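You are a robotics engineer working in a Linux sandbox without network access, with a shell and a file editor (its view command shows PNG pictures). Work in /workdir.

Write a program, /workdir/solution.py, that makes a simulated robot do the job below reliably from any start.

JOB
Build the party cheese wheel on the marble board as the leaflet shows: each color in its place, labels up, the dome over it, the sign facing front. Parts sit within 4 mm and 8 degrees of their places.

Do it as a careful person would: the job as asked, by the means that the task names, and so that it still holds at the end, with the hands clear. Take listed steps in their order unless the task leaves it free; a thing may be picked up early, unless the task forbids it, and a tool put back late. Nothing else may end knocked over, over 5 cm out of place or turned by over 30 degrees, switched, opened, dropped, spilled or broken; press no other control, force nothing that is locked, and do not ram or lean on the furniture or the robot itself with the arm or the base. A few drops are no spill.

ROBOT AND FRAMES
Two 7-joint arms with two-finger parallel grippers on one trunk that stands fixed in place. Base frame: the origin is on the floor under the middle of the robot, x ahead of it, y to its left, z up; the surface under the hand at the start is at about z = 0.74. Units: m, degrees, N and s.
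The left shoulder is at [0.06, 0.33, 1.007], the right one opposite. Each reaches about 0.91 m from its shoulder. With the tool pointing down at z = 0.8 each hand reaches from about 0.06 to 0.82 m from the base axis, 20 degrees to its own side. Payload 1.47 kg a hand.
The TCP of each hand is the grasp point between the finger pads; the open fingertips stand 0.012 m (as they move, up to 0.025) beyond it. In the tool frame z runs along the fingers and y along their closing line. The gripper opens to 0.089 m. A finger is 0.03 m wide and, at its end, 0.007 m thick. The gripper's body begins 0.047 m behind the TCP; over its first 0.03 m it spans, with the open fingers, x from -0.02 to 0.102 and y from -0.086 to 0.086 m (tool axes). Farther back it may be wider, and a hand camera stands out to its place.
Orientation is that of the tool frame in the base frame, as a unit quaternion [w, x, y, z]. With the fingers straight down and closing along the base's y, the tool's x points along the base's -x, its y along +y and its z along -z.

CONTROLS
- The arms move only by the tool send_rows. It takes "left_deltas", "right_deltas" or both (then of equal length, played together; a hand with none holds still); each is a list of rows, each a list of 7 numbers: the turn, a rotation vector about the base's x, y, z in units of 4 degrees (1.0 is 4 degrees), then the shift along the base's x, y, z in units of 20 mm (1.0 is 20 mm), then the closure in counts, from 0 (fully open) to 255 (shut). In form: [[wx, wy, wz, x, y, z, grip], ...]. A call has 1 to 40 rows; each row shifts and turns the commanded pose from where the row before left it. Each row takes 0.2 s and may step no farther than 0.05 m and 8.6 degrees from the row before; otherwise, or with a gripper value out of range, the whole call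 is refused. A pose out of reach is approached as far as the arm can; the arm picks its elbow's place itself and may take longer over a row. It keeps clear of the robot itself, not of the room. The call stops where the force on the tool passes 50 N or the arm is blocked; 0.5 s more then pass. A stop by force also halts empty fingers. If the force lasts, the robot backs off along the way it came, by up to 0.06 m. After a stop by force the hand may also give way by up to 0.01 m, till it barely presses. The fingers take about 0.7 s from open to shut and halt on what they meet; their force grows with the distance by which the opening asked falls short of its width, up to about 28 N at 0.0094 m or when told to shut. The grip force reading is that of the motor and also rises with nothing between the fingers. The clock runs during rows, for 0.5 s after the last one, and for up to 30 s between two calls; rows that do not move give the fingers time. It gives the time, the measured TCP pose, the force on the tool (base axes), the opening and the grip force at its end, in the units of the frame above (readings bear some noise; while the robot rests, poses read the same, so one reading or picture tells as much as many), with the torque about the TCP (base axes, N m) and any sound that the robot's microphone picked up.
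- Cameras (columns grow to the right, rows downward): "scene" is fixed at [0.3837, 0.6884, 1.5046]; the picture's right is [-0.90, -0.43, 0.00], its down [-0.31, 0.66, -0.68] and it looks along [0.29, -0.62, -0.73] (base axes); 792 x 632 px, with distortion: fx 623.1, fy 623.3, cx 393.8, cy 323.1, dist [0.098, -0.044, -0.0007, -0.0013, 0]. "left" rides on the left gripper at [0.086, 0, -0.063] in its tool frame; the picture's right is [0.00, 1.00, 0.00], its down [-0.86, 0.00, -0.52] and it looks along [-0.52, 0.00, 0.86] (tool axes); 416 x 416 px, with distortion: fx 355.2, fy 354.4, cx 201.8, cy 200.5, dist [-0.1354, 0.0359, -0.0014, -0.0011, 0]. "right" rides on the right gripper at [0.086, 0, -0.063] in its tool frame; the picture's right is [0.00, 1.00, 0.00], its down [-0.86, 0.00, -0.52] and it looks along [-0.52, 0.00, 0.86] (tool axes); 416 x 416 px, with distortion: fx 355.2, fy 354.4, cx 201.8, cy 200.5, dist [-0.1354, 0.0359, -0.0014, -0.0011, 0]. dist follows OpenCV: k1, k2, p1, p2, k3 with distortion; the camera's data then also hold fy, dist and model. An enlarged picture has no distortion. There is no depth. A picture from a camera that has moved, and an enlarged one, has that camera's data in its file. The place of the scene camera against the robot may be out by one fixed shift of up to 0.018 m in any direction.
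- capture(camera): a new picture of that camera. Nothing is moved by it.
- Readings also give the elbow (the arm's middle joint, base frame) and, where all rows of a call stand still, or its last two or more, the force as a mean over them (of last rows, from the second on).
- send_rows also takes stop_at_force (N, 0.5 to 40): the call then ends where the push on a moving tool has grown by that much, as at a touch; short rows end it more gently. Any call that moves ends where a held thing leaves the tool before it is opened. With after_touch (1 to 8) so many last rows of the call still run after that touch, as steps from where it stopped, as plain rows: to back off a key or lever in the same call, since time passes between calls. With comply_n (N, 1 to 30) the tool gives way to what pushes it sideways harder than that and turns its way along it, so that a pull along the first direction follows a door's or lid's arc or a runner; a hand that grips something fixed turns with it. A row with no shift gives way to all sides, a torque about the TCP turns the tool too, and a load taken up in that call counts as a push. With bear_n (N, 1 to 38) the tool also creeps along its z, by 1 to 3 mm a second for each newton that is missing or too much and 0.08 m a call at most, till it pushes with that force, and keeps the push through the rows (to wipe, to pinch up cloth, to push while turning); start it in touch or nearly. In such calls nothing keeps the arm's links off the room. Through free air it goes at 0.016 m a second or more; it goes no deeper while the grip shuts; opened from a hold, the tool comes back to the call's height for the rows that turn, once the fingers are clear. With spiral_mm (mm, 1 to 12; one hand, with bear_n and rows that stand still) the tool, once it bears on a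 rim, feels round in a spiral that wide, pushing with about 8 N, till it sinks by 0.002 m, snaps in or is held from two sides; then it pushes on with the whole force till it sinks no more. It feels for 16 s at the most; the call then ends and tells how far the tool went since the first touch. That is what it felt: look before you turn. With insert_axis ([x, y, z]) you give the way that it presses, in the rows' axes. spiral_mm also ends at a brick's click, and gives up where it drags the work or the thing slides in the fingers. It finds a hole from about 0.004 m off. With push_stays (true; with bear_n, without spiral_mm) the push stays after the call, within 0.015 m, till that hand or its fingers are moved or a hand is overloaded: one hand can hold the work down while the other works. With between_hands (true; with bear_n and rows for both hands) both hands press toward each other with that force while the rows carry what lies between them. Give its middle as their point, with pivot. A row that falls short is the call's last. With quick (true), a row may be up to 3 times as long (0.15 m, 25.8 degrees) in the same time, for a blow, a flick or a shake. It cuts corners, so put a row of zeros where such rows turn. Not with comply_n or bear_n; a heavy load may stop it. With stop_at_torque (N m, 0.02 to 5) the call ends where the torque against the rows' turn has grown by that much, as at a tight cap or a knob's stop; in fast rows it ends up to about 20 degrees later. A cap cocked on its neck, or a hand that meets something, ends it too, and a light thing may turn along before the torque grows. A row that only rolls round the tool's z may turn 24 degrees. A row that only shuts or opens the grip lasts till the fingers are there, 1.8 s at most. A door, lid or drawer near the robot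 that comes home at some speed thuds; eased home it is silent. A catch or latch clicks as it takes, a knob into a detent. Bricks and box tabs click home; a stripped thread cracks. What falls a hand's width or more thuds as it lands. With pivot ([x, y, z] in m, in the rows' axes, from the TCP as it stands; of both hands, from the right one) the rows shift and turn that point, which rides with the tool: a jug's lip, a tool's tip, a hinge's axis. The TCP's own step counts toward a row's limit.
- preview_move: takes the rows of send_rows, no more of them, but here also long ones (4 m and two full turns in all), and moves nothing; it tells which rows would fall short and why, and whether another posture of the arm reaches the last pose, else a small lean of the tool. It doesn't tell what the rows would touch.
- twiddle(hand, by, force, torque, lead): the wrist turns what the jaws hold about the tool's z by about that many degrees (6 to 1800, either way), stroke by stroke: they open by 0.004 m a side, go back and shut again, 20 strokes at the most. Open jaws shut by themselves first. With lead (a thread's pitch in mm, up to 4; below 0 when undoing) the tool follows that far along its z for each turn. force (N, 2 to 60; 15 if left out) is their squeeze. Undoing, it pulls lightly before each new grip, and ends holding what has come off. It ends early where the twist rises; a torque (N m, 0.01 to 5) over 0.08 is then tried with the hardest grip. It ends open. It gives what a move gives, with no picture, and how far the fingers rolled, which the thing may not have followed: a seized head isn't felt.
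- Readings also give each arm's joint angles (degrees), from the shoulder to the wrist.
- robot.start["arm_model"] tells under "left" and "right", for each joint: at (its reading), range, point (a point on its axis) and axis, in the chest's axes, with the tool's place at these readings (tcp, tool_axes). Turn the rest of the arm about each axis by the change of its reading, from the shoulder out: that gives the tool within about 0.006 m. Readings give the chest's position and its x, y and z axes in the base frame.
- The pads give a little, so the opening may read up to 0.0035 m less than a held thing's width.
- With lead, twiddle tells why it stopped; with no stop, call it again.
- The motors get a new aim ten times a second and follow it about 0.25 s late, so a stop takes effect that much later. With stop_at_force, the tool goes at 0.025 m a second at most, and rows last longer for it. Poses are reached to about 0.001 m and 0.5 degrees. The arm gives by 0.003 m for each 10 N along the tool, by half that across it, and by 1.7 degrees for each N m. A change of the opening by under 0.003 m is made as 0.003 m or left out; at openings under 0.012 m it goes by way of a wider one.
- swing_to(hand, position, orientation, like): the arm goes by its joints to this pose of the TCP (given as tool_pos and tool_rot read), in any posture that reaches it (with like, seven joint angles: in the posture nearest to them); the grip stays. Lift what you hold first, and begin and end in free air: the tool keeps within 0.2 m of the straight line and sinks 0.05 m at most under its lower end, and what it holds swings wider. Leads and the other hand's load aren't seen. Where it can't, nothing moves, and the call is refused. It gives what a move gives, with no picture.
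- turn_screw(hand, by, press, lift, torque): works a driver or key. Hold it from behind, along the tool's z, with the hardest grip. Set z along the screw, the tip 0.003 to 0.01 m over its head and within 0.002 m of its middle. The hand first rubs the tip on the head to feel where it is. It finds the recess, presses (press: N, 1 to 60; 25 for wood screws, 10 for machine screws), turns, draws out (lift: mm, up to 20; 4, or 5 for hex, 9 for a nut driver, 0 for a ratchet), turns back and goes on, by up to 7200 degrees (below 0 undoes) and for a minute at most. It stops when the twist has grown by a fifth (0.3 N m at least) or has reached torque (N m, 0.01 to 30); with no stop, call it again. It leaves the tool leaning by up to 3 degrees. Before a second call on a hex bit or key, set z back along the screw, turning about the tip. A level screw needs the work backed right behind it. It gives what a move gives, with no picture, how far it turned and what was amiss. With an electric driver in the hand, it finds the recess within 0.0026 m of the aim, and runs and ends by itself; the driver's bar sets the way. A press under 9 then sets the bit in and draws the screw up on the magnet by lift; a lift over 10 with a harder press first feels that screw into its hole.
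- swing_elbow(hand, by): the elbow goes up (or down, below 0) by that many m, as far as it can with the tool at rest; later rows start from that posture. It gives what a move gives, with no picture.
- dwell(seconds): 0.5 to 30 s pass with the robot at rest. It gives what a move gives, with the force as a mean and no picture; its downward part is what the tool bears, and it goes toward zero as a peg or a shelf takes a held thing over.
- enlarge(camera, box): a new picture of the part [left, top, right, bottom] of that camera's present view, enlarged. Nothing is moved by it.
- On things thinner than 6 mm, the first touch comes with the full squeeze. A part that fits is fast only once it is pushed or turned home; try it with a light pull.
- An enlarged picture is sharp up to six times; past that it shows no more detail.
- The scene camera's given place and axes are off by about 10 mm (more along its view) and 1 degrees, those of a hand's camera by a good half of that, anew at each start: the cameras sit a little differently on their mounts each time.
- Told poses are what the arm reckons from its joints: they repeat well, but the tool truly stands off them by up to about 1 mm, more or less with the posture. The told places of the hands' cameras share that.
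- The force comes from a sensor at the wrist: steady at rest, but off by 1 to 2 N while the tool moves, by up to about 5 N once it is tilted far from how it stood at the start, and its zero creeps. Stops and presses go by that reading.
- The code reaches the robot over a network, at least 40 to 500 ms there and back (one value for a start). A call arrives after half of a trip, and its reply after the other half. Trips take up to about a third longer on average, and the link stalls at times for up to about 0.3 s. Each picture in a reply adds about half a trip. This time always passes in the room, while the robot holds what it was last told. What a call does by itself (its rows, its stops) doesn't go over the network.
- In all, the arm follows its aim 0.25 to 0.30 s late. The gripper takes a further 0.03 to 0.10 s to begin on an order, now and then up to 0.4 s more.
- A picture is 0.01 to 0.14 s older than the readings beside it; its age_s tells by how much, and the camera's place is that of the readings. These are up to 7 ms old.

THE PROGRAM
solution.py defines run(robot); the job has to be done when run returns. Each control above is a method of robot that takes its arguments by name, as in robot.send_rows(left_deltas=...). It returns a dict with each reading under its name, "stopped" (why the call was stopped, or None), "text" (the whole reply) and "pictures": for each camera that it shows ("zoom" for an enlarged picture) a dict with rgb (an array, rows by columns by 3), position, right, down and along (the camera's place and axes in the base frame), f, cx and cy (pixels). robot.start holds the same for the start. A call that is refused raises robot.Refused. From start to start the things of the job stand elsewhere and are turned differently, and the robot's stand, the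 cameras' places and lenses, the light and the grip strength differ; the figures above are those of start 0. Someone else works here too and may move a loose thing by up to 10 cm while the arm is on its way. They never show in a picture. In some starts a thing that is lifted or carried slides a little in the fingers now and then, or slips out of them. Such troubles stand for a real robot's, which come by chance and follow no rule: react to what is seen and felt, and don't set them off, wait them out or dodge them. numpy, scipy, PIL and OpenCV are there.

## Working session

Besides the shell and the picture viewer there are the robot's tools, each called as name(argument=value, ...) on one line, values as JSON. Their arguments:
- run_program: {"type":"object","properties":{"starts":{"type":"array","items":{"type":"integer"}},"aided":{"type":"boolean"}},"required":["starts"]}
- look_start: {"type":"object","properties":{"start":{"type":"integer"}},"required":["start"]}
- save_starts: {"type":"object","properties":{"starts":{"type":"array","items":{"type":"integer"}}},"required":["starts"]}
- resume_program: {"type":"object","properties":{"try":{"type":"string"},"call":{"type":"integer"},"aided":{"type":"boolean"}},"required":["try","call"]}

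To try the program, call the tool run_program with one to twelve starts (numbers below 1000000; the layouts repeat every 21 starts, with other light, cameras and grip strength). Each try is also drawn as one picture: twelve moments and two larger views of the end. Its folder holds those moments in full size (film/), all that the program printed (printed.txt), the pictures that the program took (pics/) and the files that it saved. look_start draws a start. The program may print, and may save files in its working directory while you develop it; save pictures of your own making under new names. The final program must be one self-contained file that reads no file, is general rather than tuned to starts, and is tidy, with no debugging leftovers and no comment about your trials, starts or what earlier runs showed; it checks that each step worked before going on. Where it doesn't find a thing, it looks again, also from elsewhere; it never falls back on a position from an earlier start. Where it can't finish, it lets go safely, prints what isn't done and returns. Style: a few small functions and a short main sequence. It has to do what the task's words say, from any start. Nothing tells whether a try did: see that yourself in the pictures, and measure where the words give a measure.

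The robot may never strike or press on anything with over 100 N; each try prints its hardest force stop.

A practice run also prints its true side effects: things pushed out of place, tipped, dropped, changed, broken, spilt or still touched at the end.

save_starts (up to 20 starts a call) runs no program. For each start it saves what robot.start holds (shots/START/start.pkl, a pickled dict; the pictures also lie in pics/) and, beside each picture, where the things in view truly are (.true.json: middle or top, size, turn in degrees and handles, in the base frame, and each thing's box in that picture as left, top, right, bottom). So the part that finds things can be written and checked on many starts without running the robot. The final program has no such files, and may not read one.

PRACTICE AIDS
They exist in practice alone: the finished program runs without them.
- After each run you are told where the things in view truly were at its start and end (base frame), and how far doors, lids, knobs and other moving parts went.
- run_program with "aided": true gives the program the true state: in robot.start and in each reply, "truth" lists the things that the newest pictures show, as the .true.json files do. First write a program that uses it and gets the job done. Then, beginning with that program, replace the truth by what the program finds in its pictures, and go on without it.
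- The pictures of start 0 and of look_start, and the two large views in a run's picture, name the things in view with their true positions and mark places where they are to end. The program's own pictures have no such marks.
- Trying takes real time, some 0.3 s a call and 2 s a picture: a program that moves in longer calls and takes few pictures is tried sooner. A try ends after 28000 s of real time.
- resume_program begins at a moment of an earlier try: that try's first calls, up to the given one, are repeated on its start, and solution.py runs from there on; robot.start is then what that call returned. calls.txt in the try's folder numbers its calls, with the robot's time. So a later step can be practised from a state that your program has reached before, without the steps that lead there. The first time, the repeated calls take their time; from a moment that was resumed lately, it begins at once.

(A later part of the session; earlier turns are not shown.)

```bash
cd /workdir && sed -n 1,420p solution.py
```

```text
"""Build the party cheese wheel on the marble board, in the order of the leaflet.

Every thing is known by its shape. The hand cameras are calibrated on the board, the shapes are
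found in their pictures, and each part is looked at again before it is gripped, while it is held
and after it is let go. Poses are 4 x 4 matrices in the base frame; units are m and degrees.
"""
import collections
import contextlib
import copy
import functools
import itertools
from dataclasses import dataclass, field

import cv2
import numpy as np
from numpy.linalg import inv, norm
from scipy.ndimage import gaussian_filter
from scipy.optimize import least_squares, linear_sum_assignment
from scipy.spatial import ConvexHull
from scipy.spatial.transform import Rotation

TABLE = 0.74
UP = np.array([0.0, 0.0, 1.0])


class Trouble(Exception):
    """A step did not work out, and has to be looked at anew."""


class NoGrip(Trouble):
    """There is no grip that takes a thing where it has to go."""


class GiveUp(Exception):
    """The job cannot be finished."""


# ---------------------------------------------------------------- poses

def frame(shift=(0, 0, 0), turn=(0, 0, 0)):
    pose = np.eye(4)
    pose[:3, :3] = Rotation.from_rotvec(np.asarray(turn, float), degrees=True).as_matrix()
    pose[:3, 3] = shift
    return pose


def level(x=0.0, y=0.0, z=0.0, yaw=0.0):
    c, s = np.cos(np.radians(yaw)), np.sin(np.radians(yaw))
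    return np.array([[c, -s, 0, x], [s, c, 0, y], [0, 0, 1, z], [0, 0, 0, 1.0]])


def moved(pose, shift):
    return level(*shift) @ pose


def apply(pose, points):
    return points @ pose[:3, :3].T + pose[:3, 3]


def turn_between(a, b):
    """The rotation vector, in base axes, that turns pose a into pose b."""
    return Rotation.from_matrix(b[:3, :3] @ a[:3, :3].T).as_rotvec(degrees=True)


def gap(a, b):
    return norm(b[:3, 3] - a[:3, 3]), norm(turn_between(a, b))


def heading(pose):
    return np.degrees(np.arctan2(-pose[0, 1], pose[1, 1]))


def wrap(angle):
    return (angle + 180) % 360 - 180


def unit(vectors):
    return vectors / np.maximum(norm(vectors, axis=-1, keepdims=True), 1e-12)


# ---------------------------------------------------------------- shapes

def box(xs, ys, zs):
    return np.array(list(itertools.product(xs, ys, zs)), float)


def flat(outline, z):
    return np.column_stack([outline, np.full(len(outline), z)])


def rectangle(x, y, length, width, z):
    return flat([x, y] + np.array([[-1, -1], [1, -1], [1, 1], [-1, 1], [-1, -1]]) * [length / 2, width / 2], z)


def arc(radius, z, half=180.0, steps=32):
    angles = np.radians(np.linspace(-half, half, steps + 1))
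    return flat(radius * np.column_stack([np.cos(angles), np.sin(angles)]), z)


def lathe(*profile):
    return np.vstack([arc(radius, z)[1:] for radius, z in profile])


def drum(radius, bottom, top, rounding):
    shoulder = np.radians([0, 22.5, 45, 67.5, 90])
    return lathe((radius, bottom), *zip(radius - rounding * (1 - np.cos(shoulder)), top - rounding * (1 - np.sin(shoulder))))


def hull_edges(corners):
    """The edges of a convex solid: both ends, and the normals of the two faces that meet there."""
    hull = ConvexHull(corners)
    normals = hull.equations[:, :3]
    for i, others in enumerate(hull.neighbors):
        for k, j in enumerate(others):
            if j > i and normals[i] @ normals[j] < 0.9995:
                yield *corners[np.delete(hull.simplices[i], k)], normals[i], normals[j]


def hull_planes(corners):
    return np.unique(ConvexHull(corners).equations.round(6), axis=0)


def sample_edges(edges, pitch):
    """Points along the edges, and the index of the edge that each lies on."""
    counts = [max(1, round(norm(edge[1] - edge[0]) / pitch)) for edge in edges]
    points = [a + np.outer((np.arange(n) + 0.5) / n, b - a) for (a, b, *_), n in zip(edges, counts)]
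    return np.vstack(points), np.repeat(np.arange(len(edges)), counts)


class Shape:
    """Convex solids with lines marked on their tops. Clear solids hide nothing; unseen ones only take up room."""

    def __init__(self, solids, marks=(), clear=(), unseen=(), pitch=0.003):
        edges = [edge for solid in (*solids, *clear) for edge in hull_edges(solid)]
        lines = [(a, b, UP, UP) for mark in marks for a, b in zip(mark, mark[1:])]
        self.points, index = sample_edges(edges + lines, pitch)
        table = np.array(edges + lines)[index]
        self.tangents = unit(table[:, 1] - table[:, 0])
        self.normals = table[:, 2:]
        self.sharp = (index >= len(edges)) | ((table[:, 2] * table[:, 3]).sum(1) < 0.87)
        self.opaque = [hull_planes(solid) for solid in solids]
        self.bulk = self.opaque + [hull_planes(solid) for solid in (*clear, *unseen)]
        self.corners = np.vstack([*solids, *clear, *unseen])
        skin = np.vstack([self.corners, sample_edges(edges, 0.008)[0]])
        self.skin = skin[np.unique((skin / 0.004).round(), axis=0, return_index=True)[1]]
        seen = np.vstack([*solids, *clear])
        self.middle = (seen.min(0) + seen.max(0)) / 2
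        self.girth = np.sort(np.ptp(seen, axis=0))[0]
        self.radius = norm(seen - self.middle, axis=1).max()
        self.span = norm(self.corners - self.middle, axis=1).max()

    def distance(self, pose, points):
        """How far the points are from the shape, at the least; below zero inside it."""
        local = apply(inv(pose), points)
        far = norm(local - self.middle, axis=1) - self.span
        near = far < 0.05
        if near.any():
            far[near] = np.min([(local[near] @ p[:, :3].T + p[:, 3]).max(1) for p in self.bulk], axis=0)
        return far


def wedge_ring(z, inset=0.0):
    rind = arc(0.0799 - inset, z, np.degrees(np.arcsin((0.0286 - 1.3 * inset) / (0.0799 - inset))), 6)
    return np.vstack([rind, box([0.0281 + inset], np.array([-1, 1]) * (0.0095 - 0.67 * inset), [z])]) - [WEDGE_RADIUS, 0, 0]


def board_shape():
    """The board's origin lies under the middle of the wheel, with x toward the socket."""
    def slab(bottom, top):
        return np.vstack([apply(level(0.018 + 0.11 * x, 0.085 * y, 0, np.degrees(np.arctan2(y, x))), arc(0.0199, z, 45, 4))
                          for x, y, z in box([-1, 1], [-1, 1], [bottom, top])])

    spokes = [apply(level(yaw=22.5 + 45 * k), box([0.031, 0.078], [y], [0.0277])) for k in range(8) for y in (-0.0012, 0.0012)]
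    rings = [arc(0.0845, 0.032, steps=64), arc(0.081, 0.032, steps=64), arc(0.0271, 0.032), arc(0.0232, 0.032)]
    return Shape([slab(0.0015, 0.019), box([SOCKET - 0.0158, SOCKET + 0.0158], [-0.0178, 0.0178], [0.02, 0.0458])],
                 [rectangle(SOCKET, 0, 0.0124, 0.016, 0.046), rectangle(-0.101, 0, 0.0158, 0.1, 0.0201), *spokes, *rings],
                 unseen=[slab(0, 0.02), lathe((0.085, 0.02), (0.085, 0.032))], pitch=0.005)


WEDGE_RADIUS, SOCKET = 0.054, 0.122
BOARD = board_shape()
LEAFLET = Shape([np.vstack([box([x], [-0.21, 0.21], [z]) for x, z in ((0, 0), (0.153, 0.265), (0.155, 0.264), (0.003, 0))])],
                unseen=[box([0.1, 0.195], [-0.21, 0.21], [0, 0.1])], pitch=0.01)
WEDGE = Shape([np.vstack([wedge_ring(0, 0.0015), wedge_ring(0.0026), wedge_ring(0.0417), wedge_ring(0.044, 0.0015)])],
              [rectangle(0.0117, 0, 0.0114, 0.0304, 0.0442)])
JAR = Shape([lathe((0.0205, 0), (0.022, 0.0018), (0.022, 0.049), (0.0206, 0.052)), drum(0.0212, 0.052, 0.064, 0.0023)])
DOME = Shape([drum(0.0148, 0.0914, 0.1087, 0.003)], clear=[drum(0.0896, 0, 0.081, 0.0079)], pitch=0.008)
POST = Shape([box([-0.006, 0.006], [-0.008, 0.008], [0, 0.1003]), box([-0.006, 0.006], [-0.016, 0.016], [0.1003, 0.1158])],
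             [box([x], [-0.016, 0.016], [0.116]) for x in (-0.003, 0.003)])
SIGN = Shape([box([-0.0015, 0.0015], [-0.035, 0.035], [0, 0.058])])
BLOCK = Shape([box([-0.028, 0.028], [-0.07, 0.07], [0, 0.0216])], [rectangle(0, 0.046, 0.014, 0.018, 0.0218)], pitch=0.005)
SIGN_IN_BLOCK = level(0.0006, -0.024, 0.010)
SIGN_IN_POST = level(z=0.104)


# ---------------------------------------------------------------- pictures

# How far a fit may shift (m) and turn (degrees) a shape along and about x, y and z.
ON_TABLE = (0.02, 0.02, 0.0002, 0.1, 0.1, 20)
ANY_WAY = (0.01, 0.01, 0.01, 5, 5, 10)
WIDE = (0.01, 0.01, 0.01, 15, 15, 15)
SEATED = (0.005, 0.005, 0.003, 3, 3, 5)
IN_SLOT = (0.005, 0.005, 0.0003, 0.3, 4, 3)
IN_HAND = (0.005, 0.0008, 0.005, 1, 8, 1.5)
HANGING = (0.005, 0.0008, 0.005, 0.4, 0.4, 1.5)


def hidden(points, eye, solids, swell):
    """Which points the solids, grown by swell, hide from the eye."""
    result = np.zeros(len(points), bool)
    for planes in solids:
        height = points @ planes[:, :3].T + planes[:, 3] - swell
        slope = (eye - points) @ planes[:, :3].T
        crossing = -height / np.where(np.abs(slope) < 1e-12, 1e-12, slope)
        result |= np.where(slope < 0, crossing, 0).max(1).clip(0) < np.where(slope >= 0, crossing, 1).min(1).clip(max=1)
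    return result


class View:
    """An undistorted picture, the told and the true place of its camera, and what is known to block its sight."""

    def __init__(self, picture, told, mount, screens):
        self.told, self.pose = told, told @ mount
        self.eye = self.pose[:3, 3]
        self.f, self.centre = picture["f"], np.array([picture["cx"], picture["cy"]])
        self.rgb = cv2.GaussianBlur(picture["rgb"].astype(np.float32), (0, 0), 0.8)
        self.size = np.array(self.rgb.shape[1::-1])
        self.screens = list(screens)
        self.tone = np.sqrt(self.rgb / max(self.rgb.mean(), 40.0) + 0.03)
        self.edges = self._edge_map()
        self.solid = self._not_table()

    def _edge_map(self):
        """Edge strength from 0 to 1, with twice the edge's direction as its phase."""
        tone = cv2.GaussianBlur(self.tone, (0, 0), 0.7)
        slope = (cv2.Sobel(tone, cv2.CV_32F, 1, 0) + 1j * cv2.Sobel(tone, cv2.CV_32F, 0, 1)) / 8
        doubled = (slope ** 2).sum(2)
        return doubled / (np.abs(doubled) + 0.012 ** 2)

    def _not_table(self):
        """From 0 on the blue table top to 1 on everything else."""
        red, green, blue = np.moveaxis(self.rgb + 4, 2, 0)
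        blueness = np.minimum((green - red) / (green + red), (blue - green) / (blue + green))
        table = (blueness > 0.05) & (green > 35)
        if table.mean() < 0.02:
            return np.ones_like(green)
        pale = (0.7 - blueness / np.median(blueness[table])) / 0.3
        dark = (0.65 - green / np.median(green[table])) / 0.15
        return np.maximum(pale, dark).clip(0, 1)

    def project(self, points):
        local = (points - self.eye) @ self.pose[:3, :3]
        return self.f * local[..., :2] / np.maximum(local[..., 2:], 1e-3) + self.centre

    def ground(self, pixels, z):
        rays = flat((pixels - self.centre) / self.f, 1) @ self.pose[:3, :3].T
        return self.eye + rays * (z - self.eye[2]) / np.minimum(rays[:, 2:], -0.05)

    def metres_per_pixel(self, points):
        return np.maximum((points - self.eye) @ self.pose[:3, 2], 0.01) / self.f

    def sees(self, points):
        pixels = self.project(points)
        seen = ((pixels > 2) & (pixels < self.size - 3)).all(1)
        for shape, pose in self.screens:
            eye, local = apply(inv(pose), self.eye), apply(inv(pose), points)
            near = seen & (norm(np.cross(unit(local - eye), shape.middle - eye), axis=1) < shape.radius + 0.002)
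            if near.any():
                seen[near] = ~hidden(local[near], eye, shape.opaque, 0.0008)
        return seen

    def at(self, image, pixels):
        x, y = np.moveaxis(np.clip(pixels + 0.5, 0, self.size - 1).astype(int), -1, 0)
        return image[y, x]

    def outline(self, shape, pose):
        """The shape's edge points in sight: places, pixels, outward normals, which of them lie on
        its silhouette, and what share they are of those that face the camera."""
        eye = apply(inv(pose), self.eye)
        facing = np.einsum("nkj,nj->nk", shape.normals, eye - shape.points) > 0
        rim = facing[:, 0] != facing[:, 1]
        index = np.flatnonzero(rim | (facing[:, 0] & shape.sharp))
        index = index[~hidden(shape.points[index], eye, shape.opaque, -1e-4)]
        seen = self.sees(apply(pose, shape.points[index]))
        index = index[seen]
        points = apply(pose, shape.points[index])
        pixels = self.project(points)
        along = unit(self.project(points + 1e-4 * shape.tangents[index] @ pose[:3, :3].T) - pixels)
        outward = self.project(points + 1e-4 * shape.normals[index].sum(1) @ pose[:3, :3].T) - pixels
        normals = along[:, ::-1] * [1, -1]
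        normals[(normals * outward).sum(1) < 0] *= -1
        return points, pixels, normals, rim[index], seen.sum() / max(len(seen), 1)

    def seek_edges(self, pixels, normals, window):
        """For each pixel, how far along its normal the likeliest edge lies, and how clear it is."""
        steps = np.arange(-np.ceil(window) - 1, np.ceil(window) + 1.1, 0.5)
        profile = 0
        for side in (-1.2, 0, 1.2):
            line = (pixels + side * normals[:, ::-1] * [1, -1])[:, None] + steps[:, None] * normals[:, None]
            profile += cv2.remap(self.tone, line.astype(np.float32), None, cv2.INTER_LINEAR, borderMode=cv2.BORDER_REPLICATE) / 3
        slope = norm(profile[:, 2:] - profile[:, :-2], axis=2)
        before, here, after, steps = slope[:, :-2], slope[:, 1:-1], slope[:, 2:], steps[2:-2]
        merit = ((here >= before) & (here > after)) * np.sqrt(here) * np.exp(-(steps / window) ** 2)
        best = np.arange(len(pixels)), merit.argmax(1)
        fine = (before - after)[best] / np.minimum((before - 2 * here + after)[best], -1e-9) / 4
        return steps[best[1]] + fine.clip(-0.5, 0.5), (merit[best] > 0) * (here[best] / 0.02).clip(0, 1) ** 2


def rate(view, shape, pose, on_table=False, shifts=np.zeros((1, 2))):
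    """How well the picture shows the shape there, up to 1, for each shift in pixels."""
    points, pixels, normals, rim, share = view.outline(shape, pose)
    if rim.sum() < 12 or share < (0.7 if on_table else 0.25 * (len(points) < 60)):
        return np.zeros(len(shifts))
    places = pixels + shifts[:, None]
    score = (view.at(view.edges, places) * (normals @ [1, -1j]) ** 2).real.mean(1)
    step = normals[rim] * np.maximum(0.0014 / view.metres_per_pixel(points[rim]), 1.5)[:, None]
    inside, outside = places[:, rim] - step, places[:, rim] + 2 * step
    if on_table and shape is not DOME:
        score = (score + (view.at(view.solid, inside) - view.at(view.solid, outside)).mean(1)) / 2
    if shape is SIGN:
        red, green, _ = np.moveaxis(view.at(view.rgb, inside), 2, 0)
        score *= (1.5 * (red > 1.2 * green).mean(1)).clip(0, 1)
    return score


def fit(views, shape, pose, slack, window=0.005, axes=np.eye(4)):
    """Move the shape, as far as the slack about the given axes allows, till its edges lie on those seen."""
    pivot = moved(axes, apply(pose, shape.middle) - axes[:3, 3])
    scale = np.r_[slack[:3], np.radians(slack[3:])]
    total = np.zeros(6)
    for reach in np.geomspace(window, 0.0008, 6):
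        rows = []
        for view in views:
            points, pixels, normals, _, _ = view.outline(shape, pose)
            if len(points) < 12:
                continue
            size = view.metres_per_pixel(points)
            offsets, clear = view.seek_edges(pixels, normals, max(2.0, reach / size.mean()))
            ray = -(normals * (pixels - view.centre)).sum(1) / view.f
            push = np.column_stack([normals, ray]) @ view.pose[:3, :3].T @ pivot[:3, :3]
            noise = np.maximum(max(reach / 4, 0.0002), 0.4 * size)
            rows.append(np.column_stack([push / noise[:, None], np.cross(apply(inv(pivot), points), push) / noise[:, None],
                                         offsets * size / noise, clear * min(1, 40 / len(points))]))
        if not rows:
            break
        jacobian, errors, trust = np.split(np.vstack(rows), [6, 7], axis=1)
        jacobian, step = jacobian * scale, np.zeros(6)
        for _ in range(6):
            weights = trust[:, 0] / (1 + (errors[:, 0] - jacobian @ step) ** 2 / 2)
            step = np.linalg.solve(jacobian.T * weights @ jacobian + np.eye(6), jacobian.T @ (weights * errors[:, 0]) - total)
        total += step
        pose = pivot @ frame(step[:3] * scale[:3], step[3:] * slack[3:]) @ inv(pivot) @ pose
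    return pose


def best_of(views, shape, poses, on_table=False):
    """The highest score that any of the poses gets, and that pose."""
    scores = [np.mean([rate(view, shape, pose, on_table)[0] for view in views] or [0]) for pose in poses]
    return max(scores), poses[np.argmax(scores)]


def search(view, shape, poses, reach, slack=ON_TABLE, on_table=False, axes=np.eye(4)):
    """The best fit, and its score, of the shape at any of the poses, shifted level by up to reach."""
    middle = apply(poses[0], shape.middle)
    grid = flat(box(*[np.linspace(-reach, reach, 19)] * 2, [0])[:, :2], 0)
    shifts = view.project(middle + grid) - view.project(middle)
    scores = np.array([rate(view, shape, pose, on_table, shifts) for pose in poses])
    fits = [fit([view], shape, moved(poses[k], grid[scores[k].argmax()]), slack, max(0.004, reach / 5), axes)
            for k in np.argsort(-scores.max(1))[:3]]
    return best_of([view], shape, fits, on_table)


def roughened(view):
    """The view with its edges spread over a few millimetres, and with nothing to block its sight."""
    rough, spread = copy.copy(view), 0.002 / view.metres_per_pixel(view.ground(view.size[None] / 2, TABLE))[0]
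    edges = gaussian_filter(view.edges, spread) * spread
    rough.edges, rough.screens = edges / np.maximum(np.abs(edges), 1), []
    return rough


def rate_roughly(view, shape, pose, spots):
    """How well the edges suit a shape that is turned like the pose, with its middle at each of the spots."""
    _, pixels, normals, _, _ = view.outline(shape, pose)
    every = len(pixels) // 40 + 1
    shifts = view.project(spots) - view.project(apply(pose, shape.middle))
    matches = (view.at(view.edges, pixels[::every] + shifts[:, None]) * (normals[::every] @ [1, -1j]) ** 2).real
    return matches.sum(1) / max(matches.shape[1], 20)


def sight_any_way(views, shape, spots, floor):
    """Likely poses of a shape that lies any way on or a little above the floor, in line with one of the spots in the first view."""
    top, *sides = map(roughened, views)
    centre = top.ground(top.size[None] / 2, spots[0, 2])[0]
    poses = [frame(centre, turn) @ level(*-shape.middle) for turn in Rotation.random(3000, 0).as_rotvec(degrees=True)]
    poses = [pose for pose in poses if shape is not DOME or pose[2, 2] > 0.6]
    scores = np.array([rate_roughly(top, shape, pose, spots) for pose in poses])
    pairs = [(k, at) for at in range(len(spots)) for k in np.argsort(-scores[:, at])[:6]]
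    found = []
    for k, at in sorted(pairs, key=lambda pair: -scores[pair])[:600]:
        pose = frame(top.eye, np.degrees(np.cross(unit(centre - top.eye), unit(spots[at] - top.eye)))) @ level(*-top.eye) @ poses[k]
        middle = apply(pose, shape.middle)
        lowest = floor + middle[2] - apply(pose, shape.corners)[:, 2].min()
        ray = np.vstack([top.ground(top.project(middle)[None], lowest + height) for height in np.arange(-0.004, 0.07, 0.004)])
        totals = scores[k, at] + sum(rate_roughly(view, shape, moved(pose, ray[5] - middle), ray) for view in sides)
        found.append((np.max(totals), moved(pose, ray[np.argmax(totals)] - middle)))
    found.sort(key=lambda item: -item[0])
    return [fit(views, shape, fit(views, shape, pose, WIDE, max(0.008, shape.radius / 6)), ANY_WAY, 0.003) for _, pose in found[:40]]


def spun(shape, rest, point, count):
    """The shape in a resting pose, with its middle over the point, turned every way."""
    middle = apply(rest, shape.middle)
    return [level(*point[:2], 0, yaw) @ moved(rest, [-middle[0], -middle[1], 0]) for yaw in np.arange(count) * 360 / count]


def blobs(view):
    """The pixels in the middle of whatever stands on the table, thickest first, with their thickness."""
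    count, labels, stats, _ = cv2.connectedComponentsWithStats((view.solid < 0.5).astype(np.uint8))
    large = [k for k in range(1, count) if stats[k, cv2.CC_STAT_AREA] > 0.02 * labels.size]
    if not large:
```

```bash
cd /workdir && sed -n 420,830p solution.py
```

```text
    if not large:
        return
    top = np.zeros(labels.shape, np.uint8)
    cv2.fillConvexPoly(top, cv2.convexHull(cv2.findNonZero(np.isin(labels, large).astype(np.uint8))), 1)
    filled = cv2.morphologyEx((view.solid >= 0.5).astype(np.uint8), cv2.MORPH_CLOSE, np.ones((5, 5)))
    depth = cv2.distanceTransform(np.pad(top & filled, 1), cv2.DIST_L2, 5)[1:-1, 1:-1]
    ridge = np.where(depth >= cv2.dilate(depth, np.ones((3, 3))) - 0.5, depth, 0)
    while ridge.max() > 1.5:
        pixel = np.array(np.unravel_index(ridge.argmax(), ridge.shape)[::-1])
        size = view.metres_per_pixel(view.ground(pixel[None], TABLE + 0.03))[0]
        yield pixel, 2 * ridge.max() * size
        cv2.circle(ridge, pixel.tolist(), int(max(0.018 / size, 0.8 * ridge.max())), 0, -1)


def colours(view, pose, points):
    """The colours at those of a thing's points that are in sight."""
    points = apply(pose, points)
    return view.at(view.rgb, view.project(points[view.sees(points)]))


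# ---------------------------------------------------------------- arms

DOWN = frame(turn=(0, 180, 0))
CAMERA = frame((0.0862, 0, -0.0632), (0, -31.1, 0)) @ level(yaw=90)
SHOULDER = {"left": np.array([0.06, 0.33, 1.007]), "right": np.array([0.06, -0.33, 1.007])}
UPPER_ARM, FOREARM, WRIST_OFFSET, TOOL_LENGTH = 0.2977, 0.3512, 0.076, 0.247
REACH = 0.638
OPEN = 0.089
HOME_POSTURE = (-15, -5, 0, 115, 0, 75, -15)


def fingertip(opening):
    """How far the fingertips stand beyond the TCP."""
    return np.interp(opening, [0, 0.03, 0.051, 0.061, OPEN], [0.0246, 0.025, 0.0228, 0.0207, 0.012])


class Gripper:
    """The hand at one opening: the shape that its camera sees, and points with the room they need."""
    made = {}

    def __init__(self, opening):
        half, tip = opening / 2, fingertip(opening)
        pad = np.vstack([box([-0.015, 0.015], [half, half + 0.007], [tip - 0.04, tip - 0.003]),
                         box([-0.012, 0.012], [half, half + 0.007], [tip])])
        back = box([-0.011, 0.011], [half + 0.002, half + 0.0135], [tip - 0.048, tip - 0.01])
        link = np.vstack([box([-0.016, 0.016], [half, half + 0.02], [tip - 0.04]), box([-0.016, 0.016], [0.01], [-0.06]),
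                          box([-0.012, 0.012], [0.052 + 0.77 * half], [-0.053 - 0.35 * half])])
        fingers = [solid * [1, side, 1] for solid in (pad, back, link) for side in (1, -1)]
        body = [box([-0.024, 0.024], [-0.052, 0.052], [-0.15, -0.05]), box([0.066, 0.106], [-0.016, 0.016], [-0.11, -0.062]),
                box([-0.056, -0.024], [-0.02, 0.02], [-0.128, -0.088]), box([-0.04, 0.04], [-0.04, 0.04], [-0.29, -0.15])]
        self.shape = Shape(fingers, unseen=body, pitch=0.02)
        parts = [(fingers[:4], 0.004, 0.0), (fingers[4:], 0.012, 0.003), (body, 0.012, 0.01)]
        points = [sample_edges([e for solid in solids for e in hull_edges(solid)], pitch)[0] for solids, pitch, _ in parts]
        self.points = np.vstack(points)
        self.room = np.repeat([room for _, _, room in parts], [len(p) for p in points])

    @classmethod
    def at(cls, opening):
        key = int(round(1000 * min(max(opening, 0), OPEN)))
        if key not in cls.made:
            cls.made[key] = cls(key / 1000)
        return cls.made[key]


def wrist(hand, poses):
    """Where tool poses put the wrist, from the shoulder, and how far they twist the last joint."""
    x, z = poses[..., :3, 0], poses[..., :3, 2]
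    flange = poses[..., :3, 3] - TOOL_LENGTH * z - SHOULDER[hand]
    out = unit(flange - (flange * z).sum(-1, keepdims=True) * z)
    return flange - WRIST_OFFSET * out, np.degrees(np.arctan2((np.cross(out, x) * z).sum(-1), (out * x).sum(-1)))


def wrist_bend(hand, poses):
    """With the elbow high: how far the fingers bend down from the forearm, and how far sideways."""
    place, fingers = wrist(hand, poses)[0], poses[..., :3, 2]
    stretch, outward = norm(place, axis=-1), unit(place * [1, 1, 0])
    forearm = np.arccos(place[..., 2] / stretch) + np.arccos(((FOREARM ** 2 + stretch ** 2 - UPPER_ARM ** 2) / (2 * FOREARM * stretch)).clip(-1, 1))
    bend = np.arctan2((fingers * outward).sum(-1), fingers[..., 2]) % (2 * np.pi) - forearm
    return np.degrees(bend) - 12.7, np.degrees(np.arcsin(np.cross(outward, fingers)[..., 2].clip(-1, 1)))


def strain(hand, poses):
    """How awkward tool poses are for an arm; infinite where it should not go."""
    (place, twist), (bend, skew) = wrist(hand, poses), wrist_bend(hand, poses)
    stretch, across = norm(place, axis=-1), norm(place[..., :2], axis=-1)
    able = (stretch < REACH) & (across > 0.15) & (place[..., 0] > 0.03) & (np.abs(twist) < 160) & (poses[..., 2, 2] < -0.4) & (bend > -20)
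    excess = [(stretch - 0.57) / 0.05, (np.abs(twist) - 120) / 30, (0.25 - across) / 0.08, (15 - bend) / 30, (np.abs(skew) - 20) / 30]
    return np.where(able, (np.clip(excess, 0, None) ** 2).sum(0), np.inf)


def backed_off(poses, distance):
    """Tool poses drawn back as straight upward as the fingers' closing line allows."""
    closing, result = poses[..., :3, 1], poses.copy()
    result[..., :3, 3] += distance * unit(UP - closing * closing[..., 2:])
    return result


def drawn_in(hand, pose):
    """The pose, shifted level by as little as brings it comfortably into reach."""
    for _ in range(40):
        place, _ = wrist(hand, pose)
        sign = int(norm(place[:2]) < 0.14) - int(norm(place) > REACH)
        if not sign:
            break
        pose = moved(pose, 0.005 * sign * unit(place * [1, 1, 0]))
    return pose


def line(hand, start, end):
    """Poses on the way from start to end, turning the way round that the wrist allows."""
    yaw = wrap(heading(end) - heading(start))
    tilt = turn_between(start, level(yaw=-yaw) @ end)
    ways = []
    for spin in (yaw, yaw - np.copysign(360, yaw)):
        count = int(max(gap(start, end)[0] / 0.015, np.hypot(spin, 1.5 * norm(tilt)) / 7) + 0.999)
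        way = [level(*(start[:3, 3] + t * (end - start)[:3, 3]), spin * t) @ frame(turn=tilt * t) @ moved(start, -start[:3, 3])
               for t in np.linspace(0, 1, count + 1)]
        if np.abs(np.diff(wrist(hand, np.array(way))[1])).max(initial=0) < 180:
            return way[1:]
        ways.append(way[1:])
    return ways[0]


class Arm:
    """One arm, its gripper and its camera. The grip is the tool's pose in the load's frame; the source is where the load stood."""

    def __init__(self, robot, hand):
        self.robot, self.hand, self.state = robot, hand, robot.start
        self.closure = 0.0
        self.load = self.grip = self.width = self.source = None
        self.mount, self.offset = np.eye(4), np.zeros(3)
        self.model = {key: np.array(value) for key, value in robot.start["arm_model"][hand].items()}
        self.home = level(0.42, 1.4 * SHOULDER[hand][1], 1.06, 180) @ DOWN

    @property
    def pose(self):
        w, x, y, z = self.state[self.hand + "_tool_rot"]
        return frame(self.offset + self.state[self.hand + "_tool_pos"], Rotation.from_quat([x, y, z, w]).as_rotvec(degrees=True))

    @property
    def opening(self):
        return self.state[self.hand + "_width"]

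    @property
    def holds(self):
        return self.load is not None and self.opening > self.width - 0.006

    @property
    def flipped(self):
        _, _, upper_arm, _, forearm, bend, _ = self.state[self.hand + "_joint angles"]
        return abs(upper_arm) > 75 or abs(forearm) > 130 or bend < -25

    def linkage(self, joints):
        """The tool's pose at these joint angles, and how a degree of each joint shifts and turns it."""
        pose, lines = level(*self.state["chest position"]), []
        for point, axis, angle in zip(self.model["point"], self.model["axis"], joints - self.model["at"]):
            lines.append((apply(pose, point), pose[:3, :3] @ axis))
            pose = pose @ frame(point, axis * angle) @ level(*-point)
        tool = pose @ frame(self.model["tcp"], Rotation.from_matrix(self.model["tool_axes"].T).as_rotvec(degrees=True))
        points, axes = np.swapaxes(lines, 0, 1)
        return tool, np.hstack([np.radians(np.cross(axes, tool[:3, 3] - points)), axes]).T

    def postures(self, poses, joints=None):
        """Joint angles that pass smoothly through the poses, eased toward a high elbow and away from the limits."""
        exact, steady, eased = np.repeat([1e5, 300], 3), np.array([1, 1, 1, 1, 0.5, 0.5, 0.1]), np.array([0, 0, 0.45, 0, 0.4, 0, 0])
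        joints = np.array(self.state[self.hand + "_joint angles"] if joints is None else joints, float)
        for count, pose in enumerate(poses):
            last, ease = joints, eased * (count > 0)
            for _ in range(4):
                tool, slopes = self.linkage(joints)
                excess = joints - joints.clip(*(self.model["range"] + [10, -10]).T)
                rows = np.vstack([slopes * exact[:, None], np.diag(steady), np.diag(ease), np.diag(3.0 * (excess != 0))])
                wanted = np.r_[np.r_[(pose - tool)[:3, 3], turn_between(tool, pose)] * exact, (last - joints) * steady, -joints * ease, -3 * excess]
                step = np.linalg.lstsq(rows, wanted, rcond=None)[0]
                joints = joints + step / max(1, norm(step) / 20)
            yield joints

    def send(self, steps, **options):
        """Play steps of (turn, shift); tell whether they ran to their end."""
        rows = [[*map(float, np.r_[turn] / 4), *map(float, np.r_[shift] / 0.02), self.closure] for turn, shift in steps]
        self.state = self.robot.send_rows(**{self.hand + "_deltas": rows}, **options)
        return not self.state["stopped"]

    def rest(self, rows=2, **options):
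        return self.send([(np.zeros(3), np.zeros(3))] * rows, **options)

    def set_opening(self, opening):
        self.closure = float(np.clip(255 * (1 - opening / OPEN), 0, 255))
        self.rest(1)

    def shift_to(self, pose, step=0.012, **options):
        """A short, straight move; tell whether it ran to its end."""
        start = self.pose
        distance, angle = gap(start, pose)
        count = min(int(max(distance / step, angle / 6)) + 1, 38)
        piece = turn_between(start, pose) / count, (pose - start)[:3, 3] / count
        return self.send([piece] * count + [(np.zeros(3), np.zeros(3))] * 2, **options)

    def aim(self, pose, point):
        """Shift to a pose, and then finely, till a point that rides on the tool is where that pose puts it."""
        arrived = self.shift_to(pose)
        for _ in range(2):
            error = apply(pose, point) - apply(self.pose, point)
            if arrived and norm(error[:2]) > 0.0004:
                arrived = self.shift_to(moved(self.pose, 0.6 * error))
        if not arrived or gap(self.pose, pose)[0] > 0.004:
            raise Trouble("the hand did not get there")

    def feel_to(self, pose):
        """A slow move that ends at a touch; tell whether there was none."""
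        return self.shift_to(pose, 0.005, stop_at_force=5)

    def lower(self, depth):
        return self.feel_to(moved(self.pose, -depth * UP))

    def rise(self, height):
        if not self.shift_to(moved(self.pose, height * UP)):
            raise Trouble("the hand was stopped as it rose")

    def swing(self, pose, posture):
        """Go to a pose by the joints, or straight where that is refused."""
        position, (x, y, z, w) = (pose[:3, 3] - self.offset).tolist(), Rotation.from_matrix(pose[:3, :3]).as_quat().tolist()
        try:
            self.state = self.robot.swing_to(hand=self.hand, position=position, orientation=[w, x, y, z], like=posture.tolist())
        except self.robot.Refused:
            self.shift_to(pose, 0.03)
        if self.state["stopped"]:
            raise Trouble("the arm was stopped on its way")

    def unfold(self):
        """Swing, high above the table, into the posture that all later ones grow from."""
        self.rise(max(0.0, 1.02 - self.pose[2, 3]))
        self.swing(self.home, list(self.postures([self.home] * 8, HOME_POSTURE))[-1])

    def picture(self, target=None, radius=0.0):
        """What the camera sees, enlarged to the given radius round a target if there is one."""
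        left = top = 0.0
        side = 416.0
        if target is not None:
            local = apply(inv(self.pose @ CAMERA @ self.mount), target)
            lens = self.robot.start["pictures"][self.hand]
            ray, depth = local[:2] / max(local[2], 0.03), max(local[2], 0.03)
            middle = lens["f"] * ray / (1 - lens["dist"][0] * ray @ ray) + [lens["cx"], lens["cy"]]
            side = np.clip(2 * lens["f"] * radius / depth, 70, 416)
            left, top = np.clip(middle - side / 2, 0, 416 - side)
        reply = self.robot.enlarge(camera=self.hand, box=[int(v) for v in (left, top, left + side, top + side)])
        return View(reply["pictures"]["zoom"], self.pose @ CAMERA, self.mount, [(Gripper.at(self.opening).shape, self.pose)])


def viewpoints(hand, target, distance, slants=range(0, 60, 8), bearing=0, rolls=range(-180, 180, 15)):
    """Tool poses in reach whose camera faces the target: slant by slant, and the easiest roll first."""
    x, y = (target - SHOULDER[hand])[:2]
    for slant in slants:
        aim = level(*target, np.degrees(np.arctan2(y, x)) + bearing) @ frame(turn=(0, -slant, 0))
        poses = np.array([aim @ level(yaw=180 + roll) @ DOWN @ level(z=-distance, yaw=90) @ inv(CAMERA) for roll in rolls])
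        costs = strain(hand, poses)
        yield from (poses[k] for k in np.argsort(costs + poses[:, 2, 2]) if costs[k] < 2)


# ---------------------------------------------------------------- the table and the ways over it

@dataclass(eq=False)
class Thing:
    name: str
    shape: Shape
    pose: np.ndarray
    tints: list = field(default_factory=list)
    checked: bool = False

    @property
    def middle(self):
        return apply(self.pose, self.shape.middle)

    @property
    def upright(self):
        return self.pose[2, 2] > 0.95


class Bench:
    """The arms, the things that are known to be on the table, and the tool poses at which something went wrong."""

    def __init__(self, robot):
        self.arms = [Arm(robot, "left"), Arm(robot, "right")]
        self.things = []
        self.last_seen = {}
        self.mishaps = []

    def get(self, name):
        return next((thing for thing in self.things if thing.name == name), None)

    def forget(self, *things):
        self.last_seen.update({thing.name: thing.middle for thing in things if thing})
        self.things = [thing for thing in self.things if thing not in things]

    def nearest_arm(self, point):
        return self.arms[int(point[1] < 0)]

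    def screened(self, view, but=None):
        """The view, with all known things but one as blocks to its sight."""
        view.screens[1:] = [(thing.shape, thing.pose) for thing in self.things if thing is not but]
        return view

    def distance(self, points, but=None):
        """How far the points are from all things but one; below zero inside of any."""
        return np.min([thing.shape.distance(thing.pose, points) for thing in self.things if thing is not but], axis=0)

    def clearance(self, tool, opening, load=None, grip=None):
        """The room round the hand at a tool pose, leaving out the load; with a grip, also round the load."""
        hand = Gripper.at(opening)
        points, room = apply(tool, hand.points), hand.room
        if grip is not None:
            points = np.vstack([points, apply(tool @ inv(grip), load.shape.skin)])
            room = np.r_[room, np.zeros(len(load.shape.skin))]
        gaps = [(points[:, 2] - TABLE - room).min()]
        for thing in self.things:
            if thing is not load and norm(points - thing.middle, axis=1).min() < thing.shape.span + 0.05:
                gaps.append((thing.shape.distance(thing.pose, points) - room).min())
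                gaps.append(hand.shape.distance(tool, apply(thing.pose, thing.shape.skin)).min())
        return min(gaps)

    def is_clear(self, arm, tool):
        return self.clearance(tool, arm.opening, arm.load, arm.grip) > 0.012

    def way(self, arm, goal):
        """The lowest clear way to a tool pose on which the wrist does not flip: up, across and down."""
        start, far = arm.pose, len(line(arm.hand, arm.pose, goal)) > 4
        lowest = TABLE + 0.16 if far and not arm.load else min(start[2, 3], goal[2, 3])
        for height in np.arange(lowest, 1.2, 0.015):
            ends = [moved(pose, UP * max(0, height - pose[2, 3])) for pose in (start, goal)]
            across = [ends[0], *(drawn_in(arm.hand, pose) for pose in line(arm.hand, *ends))]
            flips = far and height < 1.05 and wrist_bend(arm.hand, np.array(across))[0].min() < 12
            if not flips and all(self.is_clear(arm, pose) for pose in across[1:-1]):
                return [start, *line(arm.hand, start, ends[0]), *across[1:], *line(arm.hand, across[-1], goal)]
        raise Trouble("there is no clear way for the arm")

    def keeps_to(self, arm, poses, postures):
        """Whether one swing from the first posture to the last stays near the poses and clear of things."""
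        marks = np.array([[0, 0, 0.03], [0.1, 0, -0.06], [0, 0, -0.15]])
        tools = [arm.linkage(joints)[0] for joints in np.linspace(postures[0], postures[-1], len(poses))]
        strays = [norm(apply(tool, marks) - apply(pose, marks), axis=1).max() for tool, pose in zip(tools, poses)]
        return max(strays) < 0.035 and all(stray < 0.003 or self.clearance(tool, arm.opening, arm.load, arm.grip) > 0.008 + stray / 4
                                           for tool, stray in zip(tools, strays))

    def travel(self, arm, goal):
        """Take an arm to a tool pose in as few swings as are safe. With a load they are short, and so slow."""
        if arm.flipped and not arm.load:
            arm.unfold()
        poses = self.way(arm, goal)
        postures, at = list(arm.postures(poses)), 0
        while at < len(poses) - 1:
            ends = range(min(at + (10 if arm.load else 30), len(poses) - 1), at + 1, -1)
            at = next((end for end in ends if self.keeps_to(arm, poses[at:end + 1], postures[at:end + 1])), at + 1)
            arm.swing(poses[at], postures[at])
        arm.rest()
        if gap(arm.pose, goal)[0] > 0.01:
            raise Trouble("the arm fell short")

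    def park(self, arm):
        if gap(arm.pose, arm.home)[0] > 0.02:
            self.travel(arm, arm.home)

    def go(self, arm, goal):
        """Take an arm to a tool pose, with the other one out of its way."""
        self.park(self.arms[1 - self.arms.index(arm)])
        self.travel(arm, goal)

    def face(self, arm, target, distance, **how):
        """Aim the camera at the target; tell whether there was a pose for that."""
        for pose in viewpoints(arm.hand, target, distance, **how):
            if self.clearance(pose, arm.opening) > 0.03:
                self.go(arm, pose)
                return True
        return False

    def look_round(self, target, radius, bearings=(0, 70, -70, 180)):
        """Slanting pictures of a place from those sides that the nearer arm can reach."""
        arm = self.nearest_arm(target)
        return [arm.picture(target, radius) for bearing in bearings
                if self.face(arm, target, 0.28, bearing=bearing, slants=(32, 40, 24, 48))]

    def overlook(self, arm, x, y):
        """A picture from high above a place."""
        bearing = np.degrees(np.arctan2(y - SHOULDER[arm.hand][1], x - SHOULDER[arm.hand][0]))
        self.go(arm, drawn_in(arm.hand, level(x, y, TABLE + 0.44, 180 + bearing) @ DOWN @ level(yaw=90) @ inv(CAMERA)))
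        return arm.picture()


# ---------------------------------------------------------------- finding things

# The cheeses in the leaflet's order: the pocket's angle from the socket, and the top's colour against the label's.
CHEESES = {"swiss": (45, (0.76, 0.58, 0.07)), "pepper": (0, (0.02, 0.02, 0.02)), "cheddar": (-45, (0.72, 0.21, 0.02)),
           "sage": (-90, (0.11, 0.25, 0.08)), "brie": (-135, (0.78, 0.78, 0.8)), "edam": (180, (0.53, 0.01, 0.02)),
           "smoked": (135, (0.21, 0.07, 0.02)), "wine": (90, (0.1, 0.02, 0.11))}
PARTS = {**dict.fromkeys(CHEESES, WEDGE), "jar": JAR, "dome": DOME, "post": POST, "sign": SIGN}
LOOKOUTS = [(0.74, 0.34), (0.44, 0.32), (0.44, 0), (0.74, 0), (0.74, -0.32), (0.44, -0.3),
            (0.6, -0.46), (0.84, -0.45), (0.58, -0.16), (0.58, 0.17), (0.6, 0.5), (0.84, 0.47)]
CALIBRATION_VIEWS = [dict(distance=0.31, slants=(32, 40, 24), bearing=55), dict(distance=0.34, rolls=[-90]), dict(distance=0.28, rolls=[0]),
                     dict(distance=0.34, rolls=[90]), dict(distance=0.31, slants=(32, 40, 24), bearing=-55)]
JAR_LABEL = 134
LABEL = box(np.linspace(0.0075, 0.016, 7), np.linspace(-0.014, 0.014, 15), [0.044])
WRITING = box(np.linspace(0.0075, 0.016, 18), np.linspace(-0.014, 0.014, 57), [0.044])


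def turned_over(shape, pose, axis):
    return pose @ frame(shape.middle, 180 * np.eye(3)[axis]) @ level(*-shape.middle)


def lying(shape, down):
    """The pose in which a shape rests on the table with this direction of its own pointing down."""
    axis = np.cross(down, -UP) if abs(down[2]) < 1 else np.array([1.0, 0, 0])
    pose = frame(turn=unit(axis) * np.degrees(np.arccos(-unit(np.array(down, float))[2])))
```

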